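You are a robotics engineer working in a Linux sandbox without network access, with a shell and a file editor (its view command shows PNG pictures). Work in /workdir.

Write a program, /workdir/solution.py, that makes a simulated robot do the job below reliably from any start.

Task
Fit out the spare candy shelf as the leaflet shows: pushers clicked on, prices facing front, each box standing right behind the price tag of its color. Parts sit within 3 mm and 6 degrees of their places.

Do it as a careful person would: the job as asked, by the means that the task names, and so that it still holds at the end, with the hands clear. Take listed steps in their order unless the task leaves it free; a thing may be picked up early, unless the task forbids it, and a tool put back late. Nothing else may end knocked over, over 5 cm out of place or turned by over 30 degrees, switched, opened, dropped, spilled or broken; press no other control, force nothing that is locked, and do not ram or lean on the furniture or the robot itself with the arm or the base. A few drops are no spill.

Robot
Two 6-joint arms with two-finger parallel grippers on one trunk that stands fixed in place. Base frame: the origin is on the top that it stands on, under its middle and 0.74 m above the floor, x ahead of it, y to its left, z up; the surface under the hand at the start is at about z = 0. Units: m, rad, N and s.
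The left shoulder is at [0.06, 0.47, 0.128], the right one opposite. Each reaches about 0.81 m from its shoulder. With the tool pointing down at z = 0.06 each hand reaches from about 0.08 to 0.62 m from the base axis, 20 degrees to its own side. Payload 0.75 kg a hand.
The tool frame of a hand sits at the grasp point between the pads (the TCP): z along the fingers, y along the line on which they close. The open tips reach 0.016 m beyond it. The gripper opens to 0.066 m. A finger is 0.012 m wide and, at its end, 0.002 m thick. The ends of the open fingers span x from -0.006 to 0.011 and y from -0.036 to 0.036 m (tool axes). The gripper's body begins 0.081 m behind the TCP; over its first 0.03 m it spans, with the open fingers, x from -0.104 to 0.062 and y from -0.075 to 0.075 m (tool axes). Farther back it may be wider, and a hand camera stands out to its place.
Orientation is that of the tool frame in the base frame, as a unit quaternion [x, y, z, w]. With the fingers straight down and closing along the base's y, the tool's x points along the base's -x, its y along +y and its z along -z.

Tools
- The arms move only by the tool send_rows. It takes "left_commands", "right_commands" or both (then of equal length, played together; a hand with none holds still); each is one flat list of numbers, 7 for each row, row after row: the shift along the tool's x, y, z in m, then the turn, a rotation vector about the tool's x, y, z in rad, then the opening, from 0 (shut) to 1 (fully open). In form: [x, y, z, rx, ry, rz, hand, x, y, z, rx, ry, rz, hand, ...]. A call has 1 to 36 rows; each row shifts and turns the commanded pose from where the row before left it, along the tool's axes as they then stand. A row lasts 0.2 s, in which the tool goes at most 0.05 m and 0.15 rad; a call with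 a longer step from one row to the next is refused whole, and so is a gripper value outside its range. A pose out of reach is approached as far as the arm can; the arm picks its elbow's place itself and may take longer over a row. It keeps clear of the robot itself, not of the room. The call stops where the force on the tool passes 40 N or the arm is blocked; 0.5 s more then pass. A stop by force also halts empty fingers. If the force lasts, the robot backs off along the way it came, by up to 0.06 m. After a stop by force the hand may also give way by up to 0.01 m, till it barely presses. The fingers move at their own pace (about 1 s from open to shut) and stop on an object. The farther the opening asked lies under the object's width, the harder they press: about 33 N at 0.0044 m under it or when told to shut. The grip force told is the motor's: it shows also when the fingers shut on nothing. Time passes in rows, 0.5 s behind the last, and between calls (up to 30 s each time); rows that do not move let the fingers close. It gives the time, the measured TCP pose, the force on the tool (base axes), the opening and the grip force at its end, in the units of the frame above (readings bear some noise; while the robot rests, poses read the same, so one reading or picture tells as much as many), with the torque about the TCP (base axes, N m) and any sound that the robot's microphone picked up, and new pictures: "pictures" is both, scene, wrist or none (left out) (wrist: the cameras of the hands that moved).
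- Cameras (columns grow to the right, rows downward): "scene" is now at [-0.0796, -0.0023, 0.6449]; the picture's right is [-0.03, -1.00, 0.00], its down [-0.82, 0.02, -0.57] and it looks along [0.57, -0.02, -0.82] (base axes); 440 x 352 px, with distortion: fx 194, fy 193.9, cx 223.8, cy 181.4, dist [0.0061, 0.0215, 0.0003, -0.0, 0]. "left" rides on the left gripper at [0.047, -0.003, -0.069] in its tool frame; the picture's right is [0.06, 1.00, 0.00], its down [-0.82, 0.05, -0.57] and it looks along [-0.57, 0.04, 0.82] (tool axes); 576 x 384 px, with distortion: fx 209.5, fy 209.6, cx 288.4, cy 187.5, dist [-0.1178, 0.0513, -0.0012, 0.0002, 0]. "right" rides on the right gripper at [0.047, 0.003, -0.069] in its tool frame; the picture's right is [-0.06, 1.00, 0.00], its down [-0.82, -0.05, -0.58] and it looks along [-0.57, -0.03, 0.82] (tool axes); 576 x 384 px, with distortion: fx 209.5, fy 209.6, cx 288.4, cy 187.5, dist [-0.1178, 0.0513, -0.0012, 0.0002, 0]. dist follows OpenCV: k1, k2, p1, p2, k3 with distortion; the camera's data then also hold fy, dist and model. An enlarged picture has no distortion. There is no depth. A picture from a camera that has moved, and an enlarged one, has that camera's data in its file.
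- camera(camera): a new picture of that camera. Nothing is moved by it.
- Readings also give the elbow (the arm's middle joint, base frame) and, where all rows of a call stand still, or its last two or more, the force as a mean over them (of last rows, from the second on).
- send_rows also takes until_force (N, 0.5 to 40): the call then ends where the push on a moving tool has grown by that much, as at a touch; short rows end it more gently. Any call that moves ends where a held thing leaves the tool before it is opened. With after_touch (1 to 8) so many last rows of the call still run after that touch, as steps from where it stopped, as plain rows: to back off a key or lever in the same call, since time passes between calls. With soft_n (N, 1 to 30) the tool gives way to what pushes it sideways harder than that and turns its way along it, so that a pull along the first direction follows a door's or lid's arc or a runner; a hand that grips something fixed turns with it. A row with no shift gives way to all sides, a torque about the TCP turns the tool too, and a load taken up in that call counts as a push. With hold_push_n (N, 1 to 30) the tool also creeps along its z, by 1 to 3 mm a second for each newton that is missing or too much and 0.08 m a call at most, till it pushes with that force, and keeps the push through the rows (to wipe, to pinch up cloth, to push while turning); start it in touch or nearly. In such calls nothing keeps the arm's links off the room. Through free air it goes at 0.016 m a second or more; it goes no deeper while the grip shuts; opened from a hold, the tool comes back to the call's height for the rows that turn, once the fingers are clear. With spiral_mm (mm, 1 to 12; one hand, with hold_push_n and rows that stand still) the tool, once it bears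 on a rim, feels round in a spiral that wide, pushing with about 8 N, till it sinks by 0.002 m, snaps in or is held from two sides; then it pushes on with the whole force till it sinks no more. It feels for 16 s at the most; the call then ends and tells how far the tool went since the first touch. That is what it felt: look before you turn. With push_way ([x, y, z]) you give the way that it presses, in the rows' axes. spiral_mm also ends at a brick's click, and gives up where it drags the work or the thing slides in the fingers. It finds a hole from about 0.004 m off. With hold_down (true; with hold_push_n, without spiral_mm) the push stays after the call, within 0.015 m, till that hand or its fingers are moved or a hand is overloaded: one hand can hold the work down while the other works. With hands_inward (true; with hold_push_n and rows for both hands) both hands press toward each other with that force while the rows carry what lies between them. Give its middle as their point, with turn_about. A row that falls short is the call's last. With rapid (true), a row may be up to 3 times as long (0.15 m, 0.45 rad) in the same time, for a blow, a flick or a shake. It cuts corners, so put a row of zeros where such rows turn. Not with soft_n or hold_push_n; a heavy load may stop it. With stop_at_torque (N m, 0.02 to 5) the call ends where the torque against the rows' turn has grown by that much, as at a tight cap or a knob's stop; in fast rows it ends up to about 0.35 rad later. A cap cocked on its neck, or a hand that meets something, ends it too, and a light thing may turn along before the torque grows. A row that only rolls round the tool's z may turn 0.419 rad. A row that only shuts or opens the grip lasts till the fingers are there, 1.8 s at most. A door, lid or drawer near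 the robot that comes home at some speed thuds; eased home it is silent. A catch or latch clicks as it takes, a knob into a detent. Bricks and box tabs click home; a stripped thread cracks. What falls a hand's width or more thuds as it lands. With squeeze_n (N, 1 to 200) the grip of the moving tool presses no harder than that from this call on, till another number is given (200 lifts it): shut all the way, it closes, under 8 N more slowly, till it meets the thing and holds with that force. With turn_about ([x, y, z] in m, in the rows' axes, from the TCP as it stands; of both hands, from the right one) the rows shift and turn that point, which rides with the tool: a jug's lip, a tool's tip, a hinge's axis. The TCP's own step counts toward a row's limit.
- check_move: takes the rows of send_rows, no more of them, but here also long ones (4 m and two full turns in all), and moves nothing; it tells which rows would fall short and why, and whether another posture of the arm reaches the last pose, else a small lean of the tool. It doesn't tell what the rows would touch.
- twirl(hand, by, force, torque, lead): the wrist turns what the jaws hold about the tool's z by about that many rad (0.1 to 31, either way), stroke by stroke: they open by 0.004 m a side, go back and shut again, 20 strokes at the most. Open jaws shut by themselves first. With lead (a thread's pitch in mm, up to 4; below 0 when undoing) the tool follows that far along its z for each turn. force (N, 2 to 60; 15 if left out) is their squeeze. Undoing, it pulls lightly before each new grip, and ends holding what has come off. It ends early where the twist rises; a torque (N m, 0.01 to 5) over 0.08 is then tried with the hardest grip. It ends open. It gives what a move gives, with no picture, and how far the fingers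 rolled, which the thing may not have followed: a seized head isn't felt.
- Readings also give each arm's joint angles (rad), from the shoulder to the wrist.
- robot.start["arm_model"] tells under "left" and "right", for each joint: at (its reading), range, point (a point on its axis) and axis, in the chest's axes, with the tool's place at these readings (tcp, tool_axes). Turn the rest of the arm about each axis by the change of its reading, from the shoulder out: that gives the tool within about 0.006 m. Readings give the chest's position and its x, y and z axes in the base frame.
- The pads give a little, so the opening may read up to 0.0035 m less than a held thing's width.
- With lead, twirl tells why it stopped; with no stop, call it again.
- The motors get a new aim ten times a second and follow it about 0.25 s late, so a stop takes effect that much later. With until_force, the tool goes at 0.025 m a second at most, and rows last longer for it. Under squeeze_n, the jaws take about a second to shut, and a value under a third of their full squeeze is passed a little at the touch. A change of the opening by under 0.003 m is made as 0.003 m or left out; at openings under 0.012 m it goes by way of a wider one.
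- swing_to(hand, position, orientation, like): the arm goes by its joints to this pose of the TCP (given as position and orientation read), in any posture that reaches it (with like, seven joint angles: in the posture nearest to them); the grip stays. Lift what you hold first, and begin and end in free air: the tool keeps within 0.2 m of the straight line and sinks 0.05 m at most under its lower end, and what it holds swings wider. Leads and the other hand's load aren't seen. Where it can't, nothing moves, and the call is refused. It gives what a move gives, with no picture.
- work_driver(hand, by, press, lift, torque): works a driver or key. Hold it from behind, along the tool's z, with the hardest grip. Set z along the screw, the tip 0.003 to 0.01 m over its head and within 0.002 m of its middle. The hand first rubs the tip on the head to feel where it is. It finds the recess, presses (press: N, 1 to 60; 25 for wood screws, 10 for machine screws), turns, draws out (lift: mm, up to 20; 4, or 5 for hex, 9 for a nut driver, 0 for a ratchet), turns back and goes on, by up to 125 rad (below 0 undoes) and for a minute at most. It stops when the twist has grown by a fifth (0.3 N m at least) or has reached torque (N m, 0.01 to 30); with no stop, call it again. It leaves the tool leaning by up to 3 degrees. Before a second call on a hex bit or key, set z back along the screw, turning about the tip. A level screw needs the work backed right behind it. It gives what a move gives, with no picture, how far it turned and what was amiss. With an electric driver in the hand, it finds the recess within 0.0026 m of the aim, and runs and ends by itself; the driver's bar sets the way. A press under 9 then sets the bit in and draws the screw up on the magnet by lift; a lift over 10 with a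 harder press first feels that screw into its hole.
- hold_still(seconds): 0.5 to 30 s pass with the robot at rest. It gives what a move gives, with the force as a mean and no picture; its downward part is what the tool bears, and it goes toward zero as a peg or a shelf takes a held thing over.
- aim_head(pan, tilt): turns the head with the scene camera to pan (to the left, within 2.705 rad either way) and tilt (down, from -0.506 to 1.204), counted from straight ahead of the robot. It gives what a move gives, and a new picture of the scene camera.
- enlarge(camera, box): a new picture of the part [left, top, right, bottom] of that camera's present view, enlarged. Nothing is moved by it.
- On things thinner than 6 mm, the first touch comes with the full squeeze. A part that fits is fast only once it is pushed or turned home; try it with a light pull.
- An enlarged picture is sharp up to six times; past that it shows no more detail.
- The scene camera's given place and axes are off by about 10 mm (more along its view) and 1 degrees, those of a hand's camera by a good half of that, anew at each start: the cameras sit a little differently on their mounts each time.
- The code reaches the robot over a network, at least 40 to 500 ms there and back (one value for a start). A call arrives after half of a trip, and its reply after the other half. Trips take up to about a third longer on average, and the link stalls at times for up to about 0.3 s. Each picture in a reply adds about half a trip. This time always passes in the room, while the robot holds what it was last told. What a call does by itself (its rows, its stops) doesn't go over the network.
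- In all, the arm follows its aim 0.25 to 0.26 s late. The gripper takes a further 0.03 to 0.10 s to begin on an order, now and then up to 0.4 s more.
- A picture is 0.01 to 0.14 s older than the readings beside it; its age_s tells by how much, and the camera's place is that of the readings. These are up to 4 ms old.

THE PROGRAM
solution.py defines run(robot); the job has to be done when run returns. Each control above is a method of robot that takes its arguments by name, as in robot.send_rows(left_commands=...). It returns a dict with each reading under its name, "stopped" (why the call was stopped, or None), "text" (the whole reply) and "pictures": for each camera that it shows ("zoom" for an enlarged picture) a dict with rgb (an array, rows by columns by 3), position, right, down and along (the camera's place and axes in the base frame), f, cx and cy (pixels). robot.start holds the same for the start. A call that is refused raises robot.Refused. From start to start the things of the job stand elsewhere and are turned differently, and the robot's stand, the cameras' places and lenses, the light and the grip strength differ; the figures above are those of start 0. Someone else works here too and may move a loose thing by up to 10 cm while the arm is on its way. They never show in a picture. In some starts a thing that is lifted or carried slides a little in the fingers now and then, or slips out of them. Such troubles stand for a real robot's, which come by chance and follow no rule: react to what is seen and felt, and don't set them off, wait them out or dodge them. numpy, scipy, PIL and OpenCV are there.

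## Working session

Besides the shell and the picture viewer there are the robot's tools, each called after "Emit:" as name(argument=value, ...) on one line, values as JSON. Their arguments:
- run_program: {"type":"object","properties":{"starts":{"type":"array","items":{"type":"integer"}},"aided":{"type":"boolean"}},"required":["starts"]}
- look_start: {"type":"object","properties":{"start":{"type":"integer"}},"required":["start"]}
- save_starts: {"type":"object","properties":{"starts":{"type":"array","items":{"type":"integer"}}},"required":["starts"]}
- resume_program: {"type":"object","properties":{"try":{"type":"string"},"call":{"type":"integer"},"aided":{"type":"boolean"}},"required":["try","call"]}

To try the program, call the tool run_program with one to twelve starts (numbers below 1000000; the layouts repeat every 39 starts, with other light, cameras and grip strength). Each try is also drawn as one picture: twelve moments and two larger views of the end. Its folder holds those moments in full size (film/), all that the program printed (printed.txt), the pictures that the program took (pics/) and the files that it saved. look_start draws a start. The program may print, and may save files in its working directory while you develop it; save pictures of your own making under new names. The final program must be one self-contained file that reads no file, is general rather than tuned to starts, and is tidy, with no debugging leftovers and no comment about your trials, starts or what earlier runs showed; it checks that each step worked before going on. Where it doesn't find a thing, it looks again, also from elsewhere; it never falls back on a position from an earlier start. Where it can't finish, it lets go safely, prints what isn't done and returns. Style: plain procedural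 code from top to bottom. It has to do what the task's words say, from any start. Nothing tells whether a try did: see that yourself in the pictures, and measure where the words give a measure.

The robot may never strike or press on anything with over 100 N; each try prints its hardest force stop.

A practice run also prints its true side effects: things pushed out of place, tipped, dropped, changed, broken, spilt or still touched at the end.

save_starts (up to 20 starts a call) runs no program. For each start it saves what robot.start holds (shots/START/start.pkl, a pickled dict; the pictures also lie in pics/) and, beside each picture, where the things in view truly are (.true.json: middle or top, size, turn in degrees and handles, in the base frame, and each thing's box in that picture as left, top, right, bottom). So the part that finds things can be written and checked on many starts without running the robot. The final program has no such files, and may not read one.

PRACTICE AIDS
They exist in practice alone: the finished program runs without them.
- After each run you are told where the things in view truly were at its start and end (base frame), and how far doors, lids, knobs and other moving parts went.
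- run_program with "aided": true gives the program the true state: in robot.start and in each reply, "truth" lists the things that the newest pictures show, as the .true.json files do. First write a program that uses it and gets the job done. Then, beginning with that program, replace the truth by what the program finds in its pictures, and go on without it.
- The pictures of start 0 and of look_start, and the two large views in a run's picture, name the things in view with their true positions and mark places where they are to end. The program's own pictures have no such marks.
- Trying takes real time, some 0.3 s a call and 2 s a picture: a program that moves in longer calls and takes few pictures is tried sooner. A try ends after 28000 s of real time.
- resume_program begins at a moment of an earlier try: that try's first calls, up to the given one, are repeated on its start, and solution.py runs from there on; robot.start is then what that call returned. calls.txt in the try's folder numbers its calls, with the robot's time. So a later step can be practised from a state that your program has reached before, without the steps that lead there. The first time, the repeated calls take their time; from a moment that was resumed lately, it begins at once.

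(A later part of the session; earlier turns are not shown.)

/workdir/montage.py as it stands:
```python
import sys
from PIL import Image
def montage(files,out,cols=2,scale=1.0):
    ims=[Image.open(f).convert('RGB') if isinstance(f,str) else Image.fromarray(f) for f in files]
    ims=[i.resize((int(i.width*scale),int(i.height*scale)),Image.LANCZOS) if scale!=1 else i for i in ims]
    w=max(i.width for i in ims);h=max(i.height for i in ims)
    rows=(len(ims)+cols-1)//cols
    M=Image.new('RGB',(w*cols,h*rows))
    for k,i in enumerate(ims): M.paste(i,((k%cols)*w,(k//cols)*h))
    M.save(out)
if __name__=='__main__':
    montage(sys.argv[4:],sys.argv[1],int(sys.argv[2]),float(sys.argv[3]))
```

Emit:
run_program(starts=[45,48,51,31,50,67,71,73,60,44])

```text
start 45: the program ran to its end; ended at 674 s after 291 calls; force stops 0; side effects: none; picture: runs/015_start45/film.png
truly, at the start (base frame, m): lane divider middle [0.397, 0.347, 0.033], turned -97.0 degrees; lane divider middle [0.391, 0.292, 0.033], turned -97.0 degrees; red price tag middle [0.427, -0.227, 0.023], turned -90.0 degrees; raisin box middle [0.323, -0.309, 0.05], turned 26.0 degrees; green price tag middle [0.251, -0.227, 0.023], turned -90.0 degrees; mint box middle [0.427, -0.332, 0.05], turned -90.0 degrees; yellow price tag middle [0.339, -0.227, 0.023], turned -90.0 degrees; fruit chew box middle [0.251, -0.332, 0.05], turned -90.0 degrees; lane pusher middle [0.292, 0.223, 0.036], turned -97.0 degrees; lane pusher middle [0.358, 0.217, 0.022], turned 10.0 degrees; lane pusher middle [0.467, 0.203, 0.036], turned -97.0 degrees; spare candy shelf middle [0.375, 0.015, 0.03], turned -97.0 degrees; candy tray middle [0.339, -0.282, 0.007], turned -90.0 degrees; divider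 tray middle [0.388, 0.267, 0.009], turned -97.0 degrees; candy shelf leaflet middle [0.643, 0.285, 0.133], turned -97.0 degrees
truly, at the end (base frame, m): lane divider middle [0.365, -0.026, 0.034], turned 83.0 degrees; lane divider middle [0.374, 0.055, 0.034], turned -97.0 degrees; red price tag middle [0.427, -0.227, 0.023], turned -90.0 degrees; raisin box middle [0.323, -0.309, 0.05], turned 26.0 degrees; green price tag middle [0.251, -0.227, 0.023], turned -90.0 degrees; mint box middle [0.427, -0.332, 0.05], turned -90.0 degrees; yellow price tag middle [0.339, -0.227, 0.023], turned -90.0 degrees; fruit chew box middle [0.251, -0.332, 0.05], turned -90.0 degrees; lane pusher middle [0.292, 0.222, 0.036], turned -96.0 degrees; lane pusher middle [0.358, 0.216, 0.022], turned 10.0 degrees; lane pusher middle [0.467, 0.202, 0.036], turned -96.0 degrees; candy tray middle [0.339, -0.282, 0.007], turned -90.0 degrees; divider tray middle [0.388, 0.267, 0.009], turned -96.0 degrees
Trying again: the pusher is not to be seen
Trying again: the pusher is not to be seen
Trying again: the pusher is not to be seen
Trying again: the pusher is not to be seen
Trying again: the pusher is not to be seen
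Trying again: the pusher is not to be seen
Trying again: the pusher is not to be seen
Trying again: the pusher is not to be seen
Trying again: the pusher is not to be seen

start 48: the program ran to its end; ended at 818 s after 437 calls; force stops 0; side effects: none; picture: runs/015_start48/film.png
truly, at the start (base frame, m): lane divider middle [0.404, 0.369, 0.033], turned -105.0 degrees; lane divider middle [0.389, 0.316, 0.033], turned -105.0 degrees; red price tag middle [0.39, -0.223, 0.023], turned -105.0 degrees; raisin box middle [0.292, -0.297, 0.05], turned -138.0 degrees; green price tag middle [0.22, -0.179, 0.023], turned -105.0 degrees; mint box middle [0.363, -0.325, 0.05], turned -105.0 degrees; yellow price tag middle [0.305, -0.201, 0.023], turned -105.0 degrees; fruit chew box middle [0.193, -0.28, 0.05], turned -105.0 degrees; lane pusher middle [0.282, 0.262, 0.036], turned -105.0 degrees; lane pusher middle [0.365, 0.264, 0.022], turned 73.0 degrees; lane pusher middle [0.452, 0.216, 0.036], turned -105.0 degrees; spare candy shelf middle [0.334, 0.024, 0.03], turned -103.0 degrees; divider tray middle [0.383, 0.292, 0.009], turned -105.0 degrees; candy tray middle [0.291, -0.254, 0.007], turned -105.0 degrees; candy shelf leaflet middle [0.632, 0.261, 0.133], turned -103.0 degrees
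truly, at the end (base frame, m): lane divider middle [0.32, -0.014, 0.034], turned -104.0 degrees; lane divider middle [0.339, 0.065, 0.034], turned -103.0 degrees; red price tag middle [0.39, -0.223, 0.023], turned -105.0 degrees; raisin box middle [0.292, -0.297, 0.05], turned -138.0 degrees; green price tag middle [0.22, -0.179, 0.023], turned -105.0 degrees; mint box middle [0.363, -0.325, 0.05], turned -105.0 degrees; yellow price tag middle [0.305, -0.201, 0.023], turned -105.0 degrees; fruit chew box middle [0.193, -0.28, 0.05], turned -105.0 degrees; lane pusher middle [0.405, 0.091, 0.041], turned -104.0 degrees; lane pusher middle [0.386, 0.012, 0.041], turned -104.0 degrees; lane pusher middle [0.485, 0.27, 0.036], turned -110.0 degrees; candy tray middle [0.291, -0.254, 0.007], turned -105.0 degrees; divider tray middle [0.383, 0.291, 0.009], turned -105.0 degrees
Trying again: the pusher is not where it was
Trying again: the pusher is not to be seen
Trying again: the pusher is not to be seen
Trying again: the pusher is not to be seen
Trying again: the pusher is not to be seen
Trying again: the pusher is not to be seen
Trying again: the pusher is not to be seen
Trying again: the pusher is not to be seen
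Trying again: the pusher is not to be seen
Trying again: the pusher is not to be seen

start 51: the program ran to its end; ended at 1565 s after 1060 calls; force stops 0; side effects: none; picture: runs/015_start51/film.png
truly, at the start (base frame, m): lane divider middle [0.161, 0.335, 0.033], turned -75.0 degrees; lane divider middle [0.176, 0.282, 0.033], turned -75.0 degrees; red price tag middle [0.412, -0.233, 0.023], turned -79.0 degrees; raisin box middle [0.33, -0.351, 0.05], turned 159.0 degrees; green price tag middle [0.239, -0.268, 0.023], turned -79.0 degrees; mint box middle [0.432, -0.336, 0.05], turned -79.0 degrees; yellow price tag middle [0.325, -0.25, 0.023], turned -79.0 degrees; fruit chew box middle [0.26, -0.371, 0.05], turned -79.0 degrees; lane pusher middle [0.11, 0.181, 0.036], turned -75.0 degrees; lane pusher middle [0.188, 0.188, 0.022], turned 91.0 degrees; lane pusher middle [0.272, 0.207, 0.022], turned 19.0 degrees; candy shelf leaflet middle [0.441, 0.291, 0.133], turned -81.0 degrees; spare candy shelf middle [0.259, -0.043, 0.03], turned -81.0 degrees; candy tray middle [0.336, -0.304, 0.007], turned -79.0 degrees; divider tray middle [0.182, 0.258, 0.009], turned -75.0 degrees
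truly, at the end (base frame, m): lane divider middle [0.265, -0.085, 0.034], turned -79.0 degrees; lane divider middle [0.25, -0.006, 0.034], turned -79.0 degrees; red price tag middle [0.137, 0.014, 0.027], turned -79.0 degrees; raisin box middle [0.16, 0.02, 0.051], turned -80.0 degrees; green price tag middle [0.152, -0.065, 0.027], turned -79.0 degrees; mint box middle [0.176, -0.06, 0.051], turned 100.0 degrees; yellow price tag middle [0.167, -0.144, 0.027], turned -79.0 degrees; fruit chew box middle [0.187, -0.14, 0.051], turned -79.0 degrees; lane pusher middle [0.3, 0.045, 0.041], turned -79.0 degrees; lane pusher middle [0.329, -0.114, 0.041], turned -80.0 degrees; lane pusher middle [0.315, -0.035, 0.041], turned -79.0 degrees; divider tray middle [0.18, 0.267, 0.009], turned -74.0 degrees; candy tray middle [0.337, -0.304, 0.007], turned -79.0 degrees; candy shelf leaflet middle [0.441, 0.291, 0.133], turned -81.0 degrees

start 31: the program ran to its end; ended at 1518 s after 849 calls; force stops 0; side effects: none; picture: runs/015_start31/film.png
truly, at the start (base frame, m): lane divider middle [0.353, 0.372, 0.033], turned -97.0 degrees; lane divider middle [0.346, 0.317, 0.033], turned -97.0 degrees; red price tag middle [0.437, -0.189, 0.023], turned -73.0 degrees; raisin box middle [0.384, -0.315, 0.05], turned -73.0 degrees; green price tag middle [0.269, -0.241, 0.023], turned -73.0 degrees; mint box middle [0.456, -0.265, 0.05], turned -88.0 degrees; yellow price tag middle [0.353, -0.215, 0.023], turned -73.0 degrees; fruit chew box middle [0.305, -0.322, 0.05], turned -162.0 degrees; lane pusher middle [0.24, 0.255, 0.022], turned -175.0 degrees; lane pusher middle [0.334, 0.238, 0.036], turned -97.0 degrees; lane pusher middle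 [0.421, 0.227, 0.036], turned -97.0 degrees; spare candy shelf middle [0.361, 0.027, 0.03], turned -92.0 degrees; candy tray middle [0.369, -0.267, 0.007], turned -73.0 degrees; divider tray middle [0.343, 0.293, 0.009], turned -97.0 degrees; candy shelf leaflet middle [0.604, 0.321, 0.133], turned -92.0 degrees
truly, at the end (base frame, m): lane divider middle [0.359, 0.067, 0.034], turned -91.0 degrees; lane divider middle [0.357, -0.015, 0.034], turned 89.0 degrees; red price tag middle [0.251, 0.109, 0.027], turned -91.0 degrees; raisin box middle [0.273, 0.108, 0.051], turned -90.0 degrees; green price tag middle [0.251, 0.028, 0.027], turned -91.0 degrees; mint box middle [0.271, 0.029, 0.051], turned -91.0 degrees; yellow price tag middle [0.248, -0.053, 0.027], turned -91.0 degrees; fruit chew box middle [0.269, -0.053, 0.051], turned -92.0 degrees; lane pusher middle [0.413, -0.056, 0.041], turned -91.0 degrees; lane pusher middle [0.415, 0.025, 0.041], turned -91.0 degrees; lane pusher middle [0.417, 0.106, 0.041], turned -91.0 degrees; divider tray middle [0.342, 0.292, 0.009], turned -97.0 degrees; candy tray middle [0.373, -0.266, 0.007], turned -74.0 degrees

start 50: the program ran to its end; ended at 1435 s after 866 calls; force stops 0; side effects: none; picture: runs/015_start50/film.png
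truly, at the start (base frame, m): lane divider middle [0.364, 0.338, 0.033], turned -106.0 degrees; lane divider middle [0.349, 0.285, 0.033], turned -106.0 degrees; red price tag middle [0.393, -0.236, 0.023], turned -89.0 degrees; raisin box middle [0.307, -0.343, 0.05], turned -89.0 degrees; green price tag middle [0.217, -0.24, 0.023], turned -89.0 degrees; mint box middle [0.375, -0.317, 0.05], turned -131.0 degrees; yellow price tag middle [0.305, -0.238, 0.023], turned -89.0 degrees; fruit chew box middle [0.22, -0.345, 0.05], turned -89.0 degrees; lane pusher middle [0.233, 0.237, 0.022], turned 73.0 degrees; lane pusher middle [0.319, 0.195, 0.022], turned 72.0 degrees; lane pusher middle [0.382, 0.175, 0.022], turned -105.0 degrees; spare candy shelf middle [0.312, 0.002, 0.03], turned -102.0 degrees; divider tray middle [0.343, 0.261, 0.009], turned -106.0 degrees; candy tray middle [0.306, -0.293, 0.007], turned -89.0 degrees; candy shelf leaflet middle [0.604, 0.246, 0.133], turned -102.0 degrees
truly, at the end (base frame, m): lane divider middle [0.3, -0.038, 0.034], turned 78.0 degrees; lane divider middle [0.317, 0.041, 0.034], turned 78.0 degrees; red price tag middle [0.22, 0.103, 0.027], turned 78.0 degrees; raisin box middle [0.24, 0.099, 0.051], turned -101.0 degrees; green price tag middle [0.203, 0.024, 0.027], turned 78.0 degrees; mint box middle [0.224, 0.017, 0.051], turned -103.0 degrees; yellow price tag middle [0.187, -0.055, 0.027], turned -101.0 degrees; fruit chew box middle [0.207, -0.06, 0.051], turned -102.0 degrees; lane pusher middle [0.365, -0.01, 0.041], turned -102.0 degrees; lane pusher middle [0.382, 0.069, 0.041], turned -102.0 degrees; lane pusher middle [0.348, -0.089, 0.041], turned -102.0 degrees; candy tray middle [0.306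, -0.293, 0.007], turned -89.0 degrees; divider tray middle [0.343, 0.261, 0.009], turned -106.0 degrees

start 67: the program crashed; ended at 239 s after 80 calls; force stops 1, the hardest at 40 N; side effects: none; picture: runs/015_start67/film.png
truly, at the start (base frame, m): lane divider middle [0.347, 0.311, 0.033], turned -97.0 degrees; lane divider middle [0.34, 0.256, 0.033], turned -97.0 degrees; red price tag middle [0.49, -0.252, 0.023], turned -90.0 degrees; raisin box middle [0.382, -0.332, 0.05], turned 147.0 degrees; green price tag middle [0.314, -0.252, 0.023], turned -90.0 degrees; mint box middle [0.49, -0.357, 0.05], turned -90.0 degrees; yellow price tag middle [0.402, -0.252, 0.023], turned -90.0 degrees; fruit chew box middle [0.314, -0.357, 0.05], turned -90.0 degrees; lane pusher middle [0.241, 0.188, 0.036], turned -97.0 degrees; lane pusher middle [0.328, 0.177, 0.036], turned -97.0 degrees; lane pusher middle [0.391, 0.159, 0.022], turned -169.0 degrees; divider tray middle [0.337, 0.232, 0.009], turned -97.0 degrees; spare candy shelf middle [0.384, -0.048, 0.03], turned -86.0 degrees; candy tray middle [0.402, -0.307, 0.007], turned -90.0 degrees; candy shelf leaflet middle [0.599, 0.266, 0.133], turned -86.0 degrees
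truly, at the end (base frame, m): lane divider middle [0.314, 0.392, 0.033], turned -84.0 degrees; lane divider middle [0.319, 0.337, 0.033], turned -84.0 degrees; red price tag middle [0.586, -0.125, 0.023], turned -72.0 degrees; raisin box middle [0.499, -0.246, 0.017], turned 129.0 degrees; green price tag middle [0.418, -0.179, 0.023], turned -72.0 degrees; mint box middle [0.619, -0.225, 0.05], turned -73.0 degrees; yellow price tag middle [0.502, -0.152, 0.023], turned -72.0 degrees; fruit chew box middle [0.44, -0.304, 0.05], turned -105.0 degrees; lane pusher middle [0.239, 0.244, 0.036], turned -84.0 degrees; lane pusher middle [0.326, 0.254, 0.036], turned -84.0 degrees; lane pusher middle [0.39, 0.251, 0.022], turned -158.0 degrees; candy tray middle [0.521, -0.204, 0.007], turned -72.0 degrees; spare candy shelf middle [0.382, 0.084, 0.03], turned -84.0 degrees; divider tray middle [0.321, 0.312, 0.009], turned -84.0 degrees; candy shelf leaflet middle [0.599, 0.266, 0.133], turned -86.0 degrees
Traceback (most recent call last):
  File "solution.py", line 1525, in run
    if not any(calibrate(world, arm, first) for first in (0, 3, 7)):
           ~~~^^^^^^^^^^^^^^^^^^^^^^^^^^^^^^^^^^^^^^^^^^^^^^^^^^^^^
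  File "solution.py", line 1525, in <genexpr>
    if not any(calibrate(world, arm, first) for first in (0, 3, 7)):
               ~~~~~~~~~^^^^^^^^^^^^^^^^^^^
  File "solution.py", line 990, in calibrate
    travel(world, arm, q)
    ~~~~~~^^^^^^^^^^^^^^^
  File "solution.py", line 794, in travel
    drive(world, arm, path, 0.7 if arm['part'] else 1.0)
    ~~~~~^^^^^^^^^^^^^^^^^^^^^^^^^^^^^^^^^^^^^^^^^^^^^^^
  File "solution.py", line 643, in drive
    reply = command(world, arm, np.r_[path + [leads[1], *leads[1:]], [path[-1] + leads[-1]] * 2])
  File "solution.py", line 628, in command
    raise RuntimeError(f'the {hand} arm stopped: {trouble}')
RuntimeError: the right arm stopped: stopped in row 32 (right hand): the force on the tool passed its limit at 40 N (the readings are from after the stop); the commanded pose is now the measured one

start 71: the program ran to its end; ended at 1166 s after 697 calls; force stops 0; side effects: none; picture: runs/015_start71/film.png
truly, at the start (base frame, m): lane divider middle [0.329, 0.338, 0.033], turned -94.0 degrees; lane divider middle [0.325, 0.283, 0.033], turned -94.0 degrees; red price tag middle [0.431, -0.314, 0.023], turned -72.0 degrees; raisin box middle [0.378, -0.471, 0.05], turned -128.0 degrees; green price tag middle [0.264, -0.368, 0.023], turned -72.0 degrees; mint box middle [0.464, -0.414, 0.05], turned -72.0 degrees; yellow price tag middle [0.348, -0.341, 0.023], turned -72.0 degrees; fruit chew box middle [0.296, -0.468, 0.05], turned -72.0 degrees; lane pusher middle [0.22, 0.192, 0.022], turned -6.0 degrees; lane pusher middle [0.317, 0.204, 0.036], turned -94.0 degrees; lane pusher middle [0.39, 0.183, 0.022], turned -109.0 degrees; spare candy shelf middle [0.348, -0.07, 0.03], turned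 -90.0 degrees; divider tray middle [0.323, 0.258, 0.009], turned -94.0 degrees; candy shelf leaflet middle [0.581, 0.232, 0.133], turned -90.0 degrees; candy tray middle [0.365, -0.393, 0.007], turned -72.0 degrees
truly, at the end (base frame, m): lane divider middle [0.343, -0.029, 0.034], turned 90.0 degrees; lane divider middle [0.343, -0.11, 0.034], turned 90.0 degrees; red price tag middle [0.431, -0.314, 0.023], turned -72.0 degrees; raisin box middle [0.378, -0.471, 0.05], turned -128.0 degrees; green price tag middle [0.264, -0.368, 0.023], turned -72.0 degrees; mint box middle [0.464, -0.414, 0.05], turned -72.0 degrees; yellow price tag middle [0.348, -0.341, 0.023], turned -72.0 degrees; fruit chew box middle [0.296, -0.468, 0.05], turned -72.0 degrees; lane pusher middle [0.4, 0.012, 0.041], turned -89.0 degrees; lane pusher middle [0.317, 0.203, 0.036], turned -94.0 degrees; lane pusher middle [0.39, 0.183, 0.022], turned -109.0 degrees; candy tray middle [0.365, -0.393, 0.007], turned -72.0 degrees; divider tray middle [0.323, 0.258, 0.009], turned -94.0 degrees
Trying again: the left arm stopped: left hand out of reach, approached as far as the arm can
Trying again: no way was found to take the pusher to its place
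Trying again: no way was found to take the pusher to its place
Trying again: no way was found to take the pusher to its place
Trying again: no way was found to take the pusher to its place
Trying again: no way was found to take the pusher to its place
Trying again: no way was found to take the pusher to its place
Trying again: no way was found to take the pusher to its place
Trying again: no way was found to take the pusher to its place
Trying again: no way was found to take the pusher to its place

start 73: the program ran to its end; ended at 884 s after 370 calls; force stops 0; side effects: none; picture: runs/015_start73/film.png
truly, at the start (base frame, m): lane divider middle [0.391, 0.374, 0.033], turned -100.0 degrees; lane divider middle [0.382, 0.319, 0.033], turned -100.0 degrees; red price tag middle [0.42, -0.227, 0.023], turned -90.0 degrees; raisin box middle [0.332, -0.332, 0.05], turned -90.0 degrees; green price tag middle [0.244, -0.227, 0.023], turned -90.0 degrees; mint box middle [0.42, -0.332, 0.05], turned -90.0 degrees; yellow price tag middle [0.332, -0.227, 0.023], turned -90.0 degrees; fruit chew box middle [0.244, -0.332, 0.05], turned -90.0 degrees; lane pusher middle [0.274, 0.28, 0.022], turned 154.0 degrees; lane pusher middle [0.366, 0.241, 0.036], turned -100.0 degrees; lane pusher middle [0.453, 0.226, 0.036], turned -100.0 degrees; spare candy shelf middle [0.357, 0.027, 0.03], turned -102.0 degrees; divider tray middle [0.377, 0.295, 0.009], turned -100.0 degrees; candy tray middle [0.332, -0.282, 0.007], turned -90.0 degrees; candy shelf leaflet middle [0.647, 0.274, 0.133], turned -102.0 degrees
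truly, at the end (base frame, m): lane divider middle [0.344, -0.013, 0.034], turned 78.0 degrees; lane divider middle [0.361, 0.066, 0.034], turned -102.0 degrees; red price tag middle [0.42, -0.227, 0.023], turned -90.0 degrees; raisin box middle [0.332, -0.332, 0.05], turned -90.0 degrees; green price tag middle [0.244, -0.227, 0.023], turned -90.0 degrees; mint box middle [0.42, -0.332, 0.05], turned -90.0 degrees; yellow price tag middle [0.332, -0.227, 0.023], turned -90.0 degrees; fruit chew box middle [0.244, -0.332, 0.05], turned -90.0 degrees; lane pusher middle [0.426, 0.094, 0.041], turned -102.0 degrees; lane pusher middle [0.367, 0.244, 0.036], turned -99.0 degrees; lane pusher middle [0.453, 0.231, 0.036], turned -99.0 degrees; candy tray middle [0.332, -0.282, 0.007], turned -90.0 degrees; divider tray middle [0.377, 0.298, 0.009], turned -99.0 degrees
Trying again: the pusher is not to be seen
Trying again: the pusher is not to be seen
Trying again: the pusher is not to be seen
Trying again: the pusher is not to be seen
Trying again: the pusher is not to be seen
Trying again: the pusher is not to be seen
Trying again: the pusher is not to be seen
Trying again: the pusher is not to be seen
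Trying again: the pusher is not to be seen

start 60: the program ran to its end; ended at 660 s after 287 calls; force stops 0; side effects: none; picture: runs/015_start60/film.png
truly, at the start (base frame, m): lane divider middle [0.311, 0.436, 0.033], turned -91.0 degrees; lane divider middle [0.31, 0.381, 0.033], turned -91.0 degrees; red price tag middle [0.486, -0.21, 0.023], turned -103.0 degrees; raisin box middle [0.36, -0.307, 0.05], turned -146.0 degrees; green price tag middle [0.314, -0.17, 0.023], turned -103.0 degrees; mint box middle [0.452, -0.32, 0.05], turned 4.0 degrees; yellow price tag middle [0.4, -0.19, 0.023], turned -103.0 degrees; fruit chew box middle [0.291, -0.272, 0.05], turned -103.0 degrees; lane pusher middle [0.218, 0.303, 0.036], turned -91.0 degrees; lane pusher middle [0.289, 0.294, 0.022], turned 165.0 degrees; lane pusher middle [0.373, 0.3, 0.022], turned 98.0 degrees; spare candy shelf middle [0.34, 0.064, 0.03], turned -89.0 degrees; candy tray middle [0.388, -0.243, 0.007], turned -103.0 degrees; divider tray middle [0.31, 0.356, 0.009], turned -91.0 degrees; candy shelf leaflet middle [0.568, 0.37, 0.133], turned -89.0 degrees
truly, at the end (base frame, m): lane divider middle [0.336, 0.023, 0.034], turned 92.0 degrees; lane divider middle [0.334, 0.105, 0.034], turned 91.0 degrees; red price tag middle [0.486, -0.21, 0.023], turned -103.0 degrees; raisin box middle [0.36, -0.307, 0.05], turned -146.0 degrees; green price tag middle [0.314, -0.17, 0.023], turned -103.0 degrees; mint box middle [0.452, -0.32, 0.05], turned 4.0 degrees; yellow price tag middle [0.4, -0.19, 0.023], turned -103.0 degrees; fruit chew box middle [0.291, -0.272, 0.05], turned -103.0 degrees; lane pusher middle [0.218, 0.302, 0.036], turned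 -91.0 degrees; lane pusher middle [0.289, 0.292, 0.022], turned 165.0 degrees; lane pusher middle [0.373, 0.299, 0.022], turned 98.0 degrees; divider tray middle [0.31, 0.354, 0.009], turned -91.0 degrees; candy tray middle [0.388, -0.243, 0.007], turned -103.0 degrees; candy shelf leaflet middle [0.568, 0.37, 0.133], turned -89.0 degrees
Trying again: the pusher is not to be seen
Trying again: the pusher is not to be seen
Trying again: the pusher is not to be seen
Trying again: the pusher is not to be seen
Trying again: the pusher is not to be seen
Trying again: the pusher is not to be seen
Trying again: the pusher is not to be seen
Trying again: the pusher is not to be seen
Trying again: the pusher is not to be seen

start 44: the program ran to its end; ended at 1190 s after 885 calls; force stops 0; side effects: none; picture: runs/015_start44/film.png
truly, at the start (base frame, m): lane divider middle [0.283, 0.315, 0.033], turned -82.0 degrees; lane divider middle [0.291, 0.261, 0.033], turned -82.0 degrees; red price tag middle [0.413, -0.271, 0.023], turned -74.0 degrees; raisin box middle [0.379, -0.417, 0.05], turned 106.0 degrees; green price tag middle [0.244, -0.32, 0.023], turned -74.0 degrees; mint box middle [0.442, -0.372, 0.05], turned -74.0 degrees; yellow price tag middle [0.328, -0.296, 0.023], turned -74.0 degrees; fruit chew box middle [0.273, -0.421, 0.05], turned -74.0 degrees; lane pusher middle [0.212, 0.169, 0.036], turned -82.0 degrees; lane pusher middle [0.3, 0.181, 0.036], turned -82.0 degrees; lane pusher middle [0.387, 0.193, 0.036], turned -82.0 degrees; spare candy shelf middle [0.325, -0.063, 0.03], turned -89.0 degrees; candy tray middle [0.344, -0.349, 0.007], turned -74.0 degrees; divider tray middle [0.294, 0.236, 0.009],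 turned -82.0 degrees; candy shelf leaflet middle [0.558, 0.239, 0.133], turned -89.0 degrees
truly, at the end (base frame, m): lane divider middle [0.341, -0.009, 0.034], turned 89.0 degrees; lane divider middle [0.34, -0.09, 0.034], turned -91.0 degrees; red price tag middle [0.234, 0.034, 0.027], turned -90.0 degrees; raisin box middle [0.255, 0.034, 0.051], turned -92.0 degrees; green price tag middle [0.234, -0.047, 0.027], turned -91.0 degrees; mint box middle [0.255, -0.048, 0.051], turned -91.0 degrees; yellow price tag middle [0.232, -0.128, 0.027], turned -91.0 degrees; fruit chew box middle [0.254, -0.128, 0.051], turned 88.0 degrees; lane pusher middle [0.398, -0.131, 0.041], turned -91.0 degrees; lane pusher middle [0.399, -0.05, 0.041], turned -91.0 degrees; lane pusher middle [0.4, 0.031, 0.041], turned -91.0 degrees; candy tray middle [0.343, -0.349, 0.007], turned -74.0 degrees; divider tray middle [0.294, 0.236, 0.009], turned -82.0 degrees
```

```bash
cd /workdir; cat runs/015_start67/log.txt | cut -c1-150; for s in 45 48 73 60; do ls runs/015_start$s/*survey.jpg | tail -1; done; python3 montage.py m1.png 2 0.6 $(for s in 45 48 73 60; do ls runs/015_start$s/*survey.jpg | tail -1; done); grep -h "sight" runs/015_start*/log.txt | awk '{print $2}' | sort | uniq -c | awk '{printf "%s:%s ", $2,$1}'; grep -h calibrated runs/015_start*/log.txt
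```

```text
['red', 'green', 'yellow'] [140.5 299.5  -0.   -0.    0.    0. ]
   sight 0.85 [ 1.  -0.5  5.8 -0.  -1.7 -1.8]
   sight 0.88 [-1.2 -2.4  0.3  0.1 -0.   0.2]
   sight 0.90 [ 1.6  1.3 -0.1  0.1 -0.   0. ]
   sight 0.77 [-0.7 -0.9  0.8 -0.3  0.2 -0.2]
   sight 0.89 [ 0.2 -0.2 -0.  -0.1 -0.1 -0. ]
   sight 0.85 [-0.1  0.4 -0.3 -0.1  0.  -0. ]
   sight 0.88 [-0.4  0.1  0.2  0.  -0.  -0. ]
calibrated 7 0.6946364355819743 [ 2.1 -2.   0.5] 90.6
   sight 0.84 [ 6.1 -4.2 -5.8 -1.4 -2.1  2.1]
   sight 0.86 [ 1.3  5.3  2.9  0.2 -0.2 -0.1]
   sight 0.89 [ -0.3 -81.8  -0.6  -0.1  -0.   -0.1]
   sight 0.15 [27.9 36.2 -8.7  2.5 -2.5  6.9]
   sight 0.12 [ 24.6 -13.2  -9.5  -1.    5.6   4.3]
   sight 0.18 [  10.2 -108.7   -7.7   -2.4   -0.2   -0.1]
   sight 0.13 [-21.9  13.   11.1  -0.7   5.4 -10.1]
calibrated 3 30.91047332738317 [185.8 200.2  60.7] 141.0
   sight 0.83 [ 0.6 11.1 -1.7 -1.6 -2.4  3.6]
   sight 0.83 [ 3.  -8.  -1.2 -0.2 -0.4 -0.4]
   sight 0.82 [ 1.9  1.   1.6  0.3 -0.7 -0.4]
   sight 0.85 [-0.7 -0.2 -0.4 -0.  -0.1 -0. ]
   sight 0.88 [-0.2 -0.3 -0.1  0.1  0.   0.1]
   sight 0.87 [ 0.1  0.1  0.3  0.1 -0.   0. ]
   sight 0.87 [ 0.1  0.4  0.5  0.1 -0.1 -0. ]
   sight 0.89 [ -0.  -80.9   0.6  -0.1  -0.1  -0.1]
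calibrated 8 52.38271851197975 [ -0.4  38.5 -35.7] 198.6
   sight 0.87 [ 5.5 -1.3 -5.9 -1.3 -1.9  3.1]
   sight 0.87 [ 0.4  0.2 -0.7  0.   0.   0. ]
   sight 0.85 [ 2.9  2.5  2.4  0.4 -0.2  0.1]
   sight 0.90 [  0.7 -81.3   0.4   0.1   0.    0. ]
   sight 0.16 [ 26.6 -17.    2.2  -0.3   2.3   4.1]
   sight 0.10 [38.5 98.3  8.8 -2.5 -2.  -3.6]
  !! call 80 239.1 stopped in row 32 (right hand): the force on the tool passed its limit at 40 N (the readings are from after the stop); the commande
runs/015_start45/0291_survey.jpg
runs/015_start48/0437_survey.jpg
runs/015_start73/0370_survey.jpg
runs/015_start60/0287_survey.jpg
0.10:1 0.12:1 0.13:1 0.15:2 0.16:1 0.18:1 0.69:1 0.70:1 0.73:1 0.74:1 0.76:3 0.77:1 0.78:4 0.79:8 0.80:9 0.81:11 0.82:8 0.83:16 0.84:11 0.85:12 0.86:9 0.87:13 0.88:17 0.89:12 0.90:14 0.91:3 0.92:2 calibrated 8 1.829451044773126 [ -9.9 -16.4   1.3] 110.1
calibrated 8 0.7401153464577969 [ -6.5 -16.2   0. ] 172.4
calibrated 6 0.6298477573053958 [18.9  1.9  0.9] 73.8
calibrated 8 2.1253941527920657 [28.9  0.4  3.4] 127.3
calibrated 8 1.2346566495126312 [ 6.3 -8.4  1.1] 98.4
calibrated 7 0.8325544200561694 [-2.9 -7.4  1.5] 146.0
calibrated 8 0.9185179490129439 [ 6.7 -4.2 -0.2] 105.0
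calibrated 7 1.0863022470294468 [-3.  -4.1  1.3] 155.8
calibrated 8 0.8295599440431741 [ -6.3 -15.9  -1.2] 106.6
calibrated 8 0.9169595700763115 [ -1.4 -16.3   1.5] 165.1
calibrated 6 0.9728600805550994 [-6.4  9.3 -0.9] 84.8
calibrated 8 1.7603608234266013 [-15.4  10.5   2. ] 140.4
calibrated 8 0.8049733422116164 [-1.9  2.9  1.3] 96.3
calibrated 7 0.6632421021700795 [5.6 3.9 0.3] 133.4
calibrated 7 0.6946364355819743 [ 2.1 -2.   0.5] 90.6
calibrated 3 30.91047332738317 [185.8 200.2  60.7] 141.0
calibrated 8 52.38271851197975 [ -0.4  38.5 -35.7] 198.6
calibrated 7 0.9084407265932226 [26.2  1.4  2.3] 85.9
calibrated 8 0.8393145724722885 [11.6  0.1 -0.1] 140.3
calibrated 8 0.8616177915180062 [12.  -4.1  1.2] 107.7
calibrated 7 0.8432918591627663 [ 2.4 -3.2  0.4] 148.8
```

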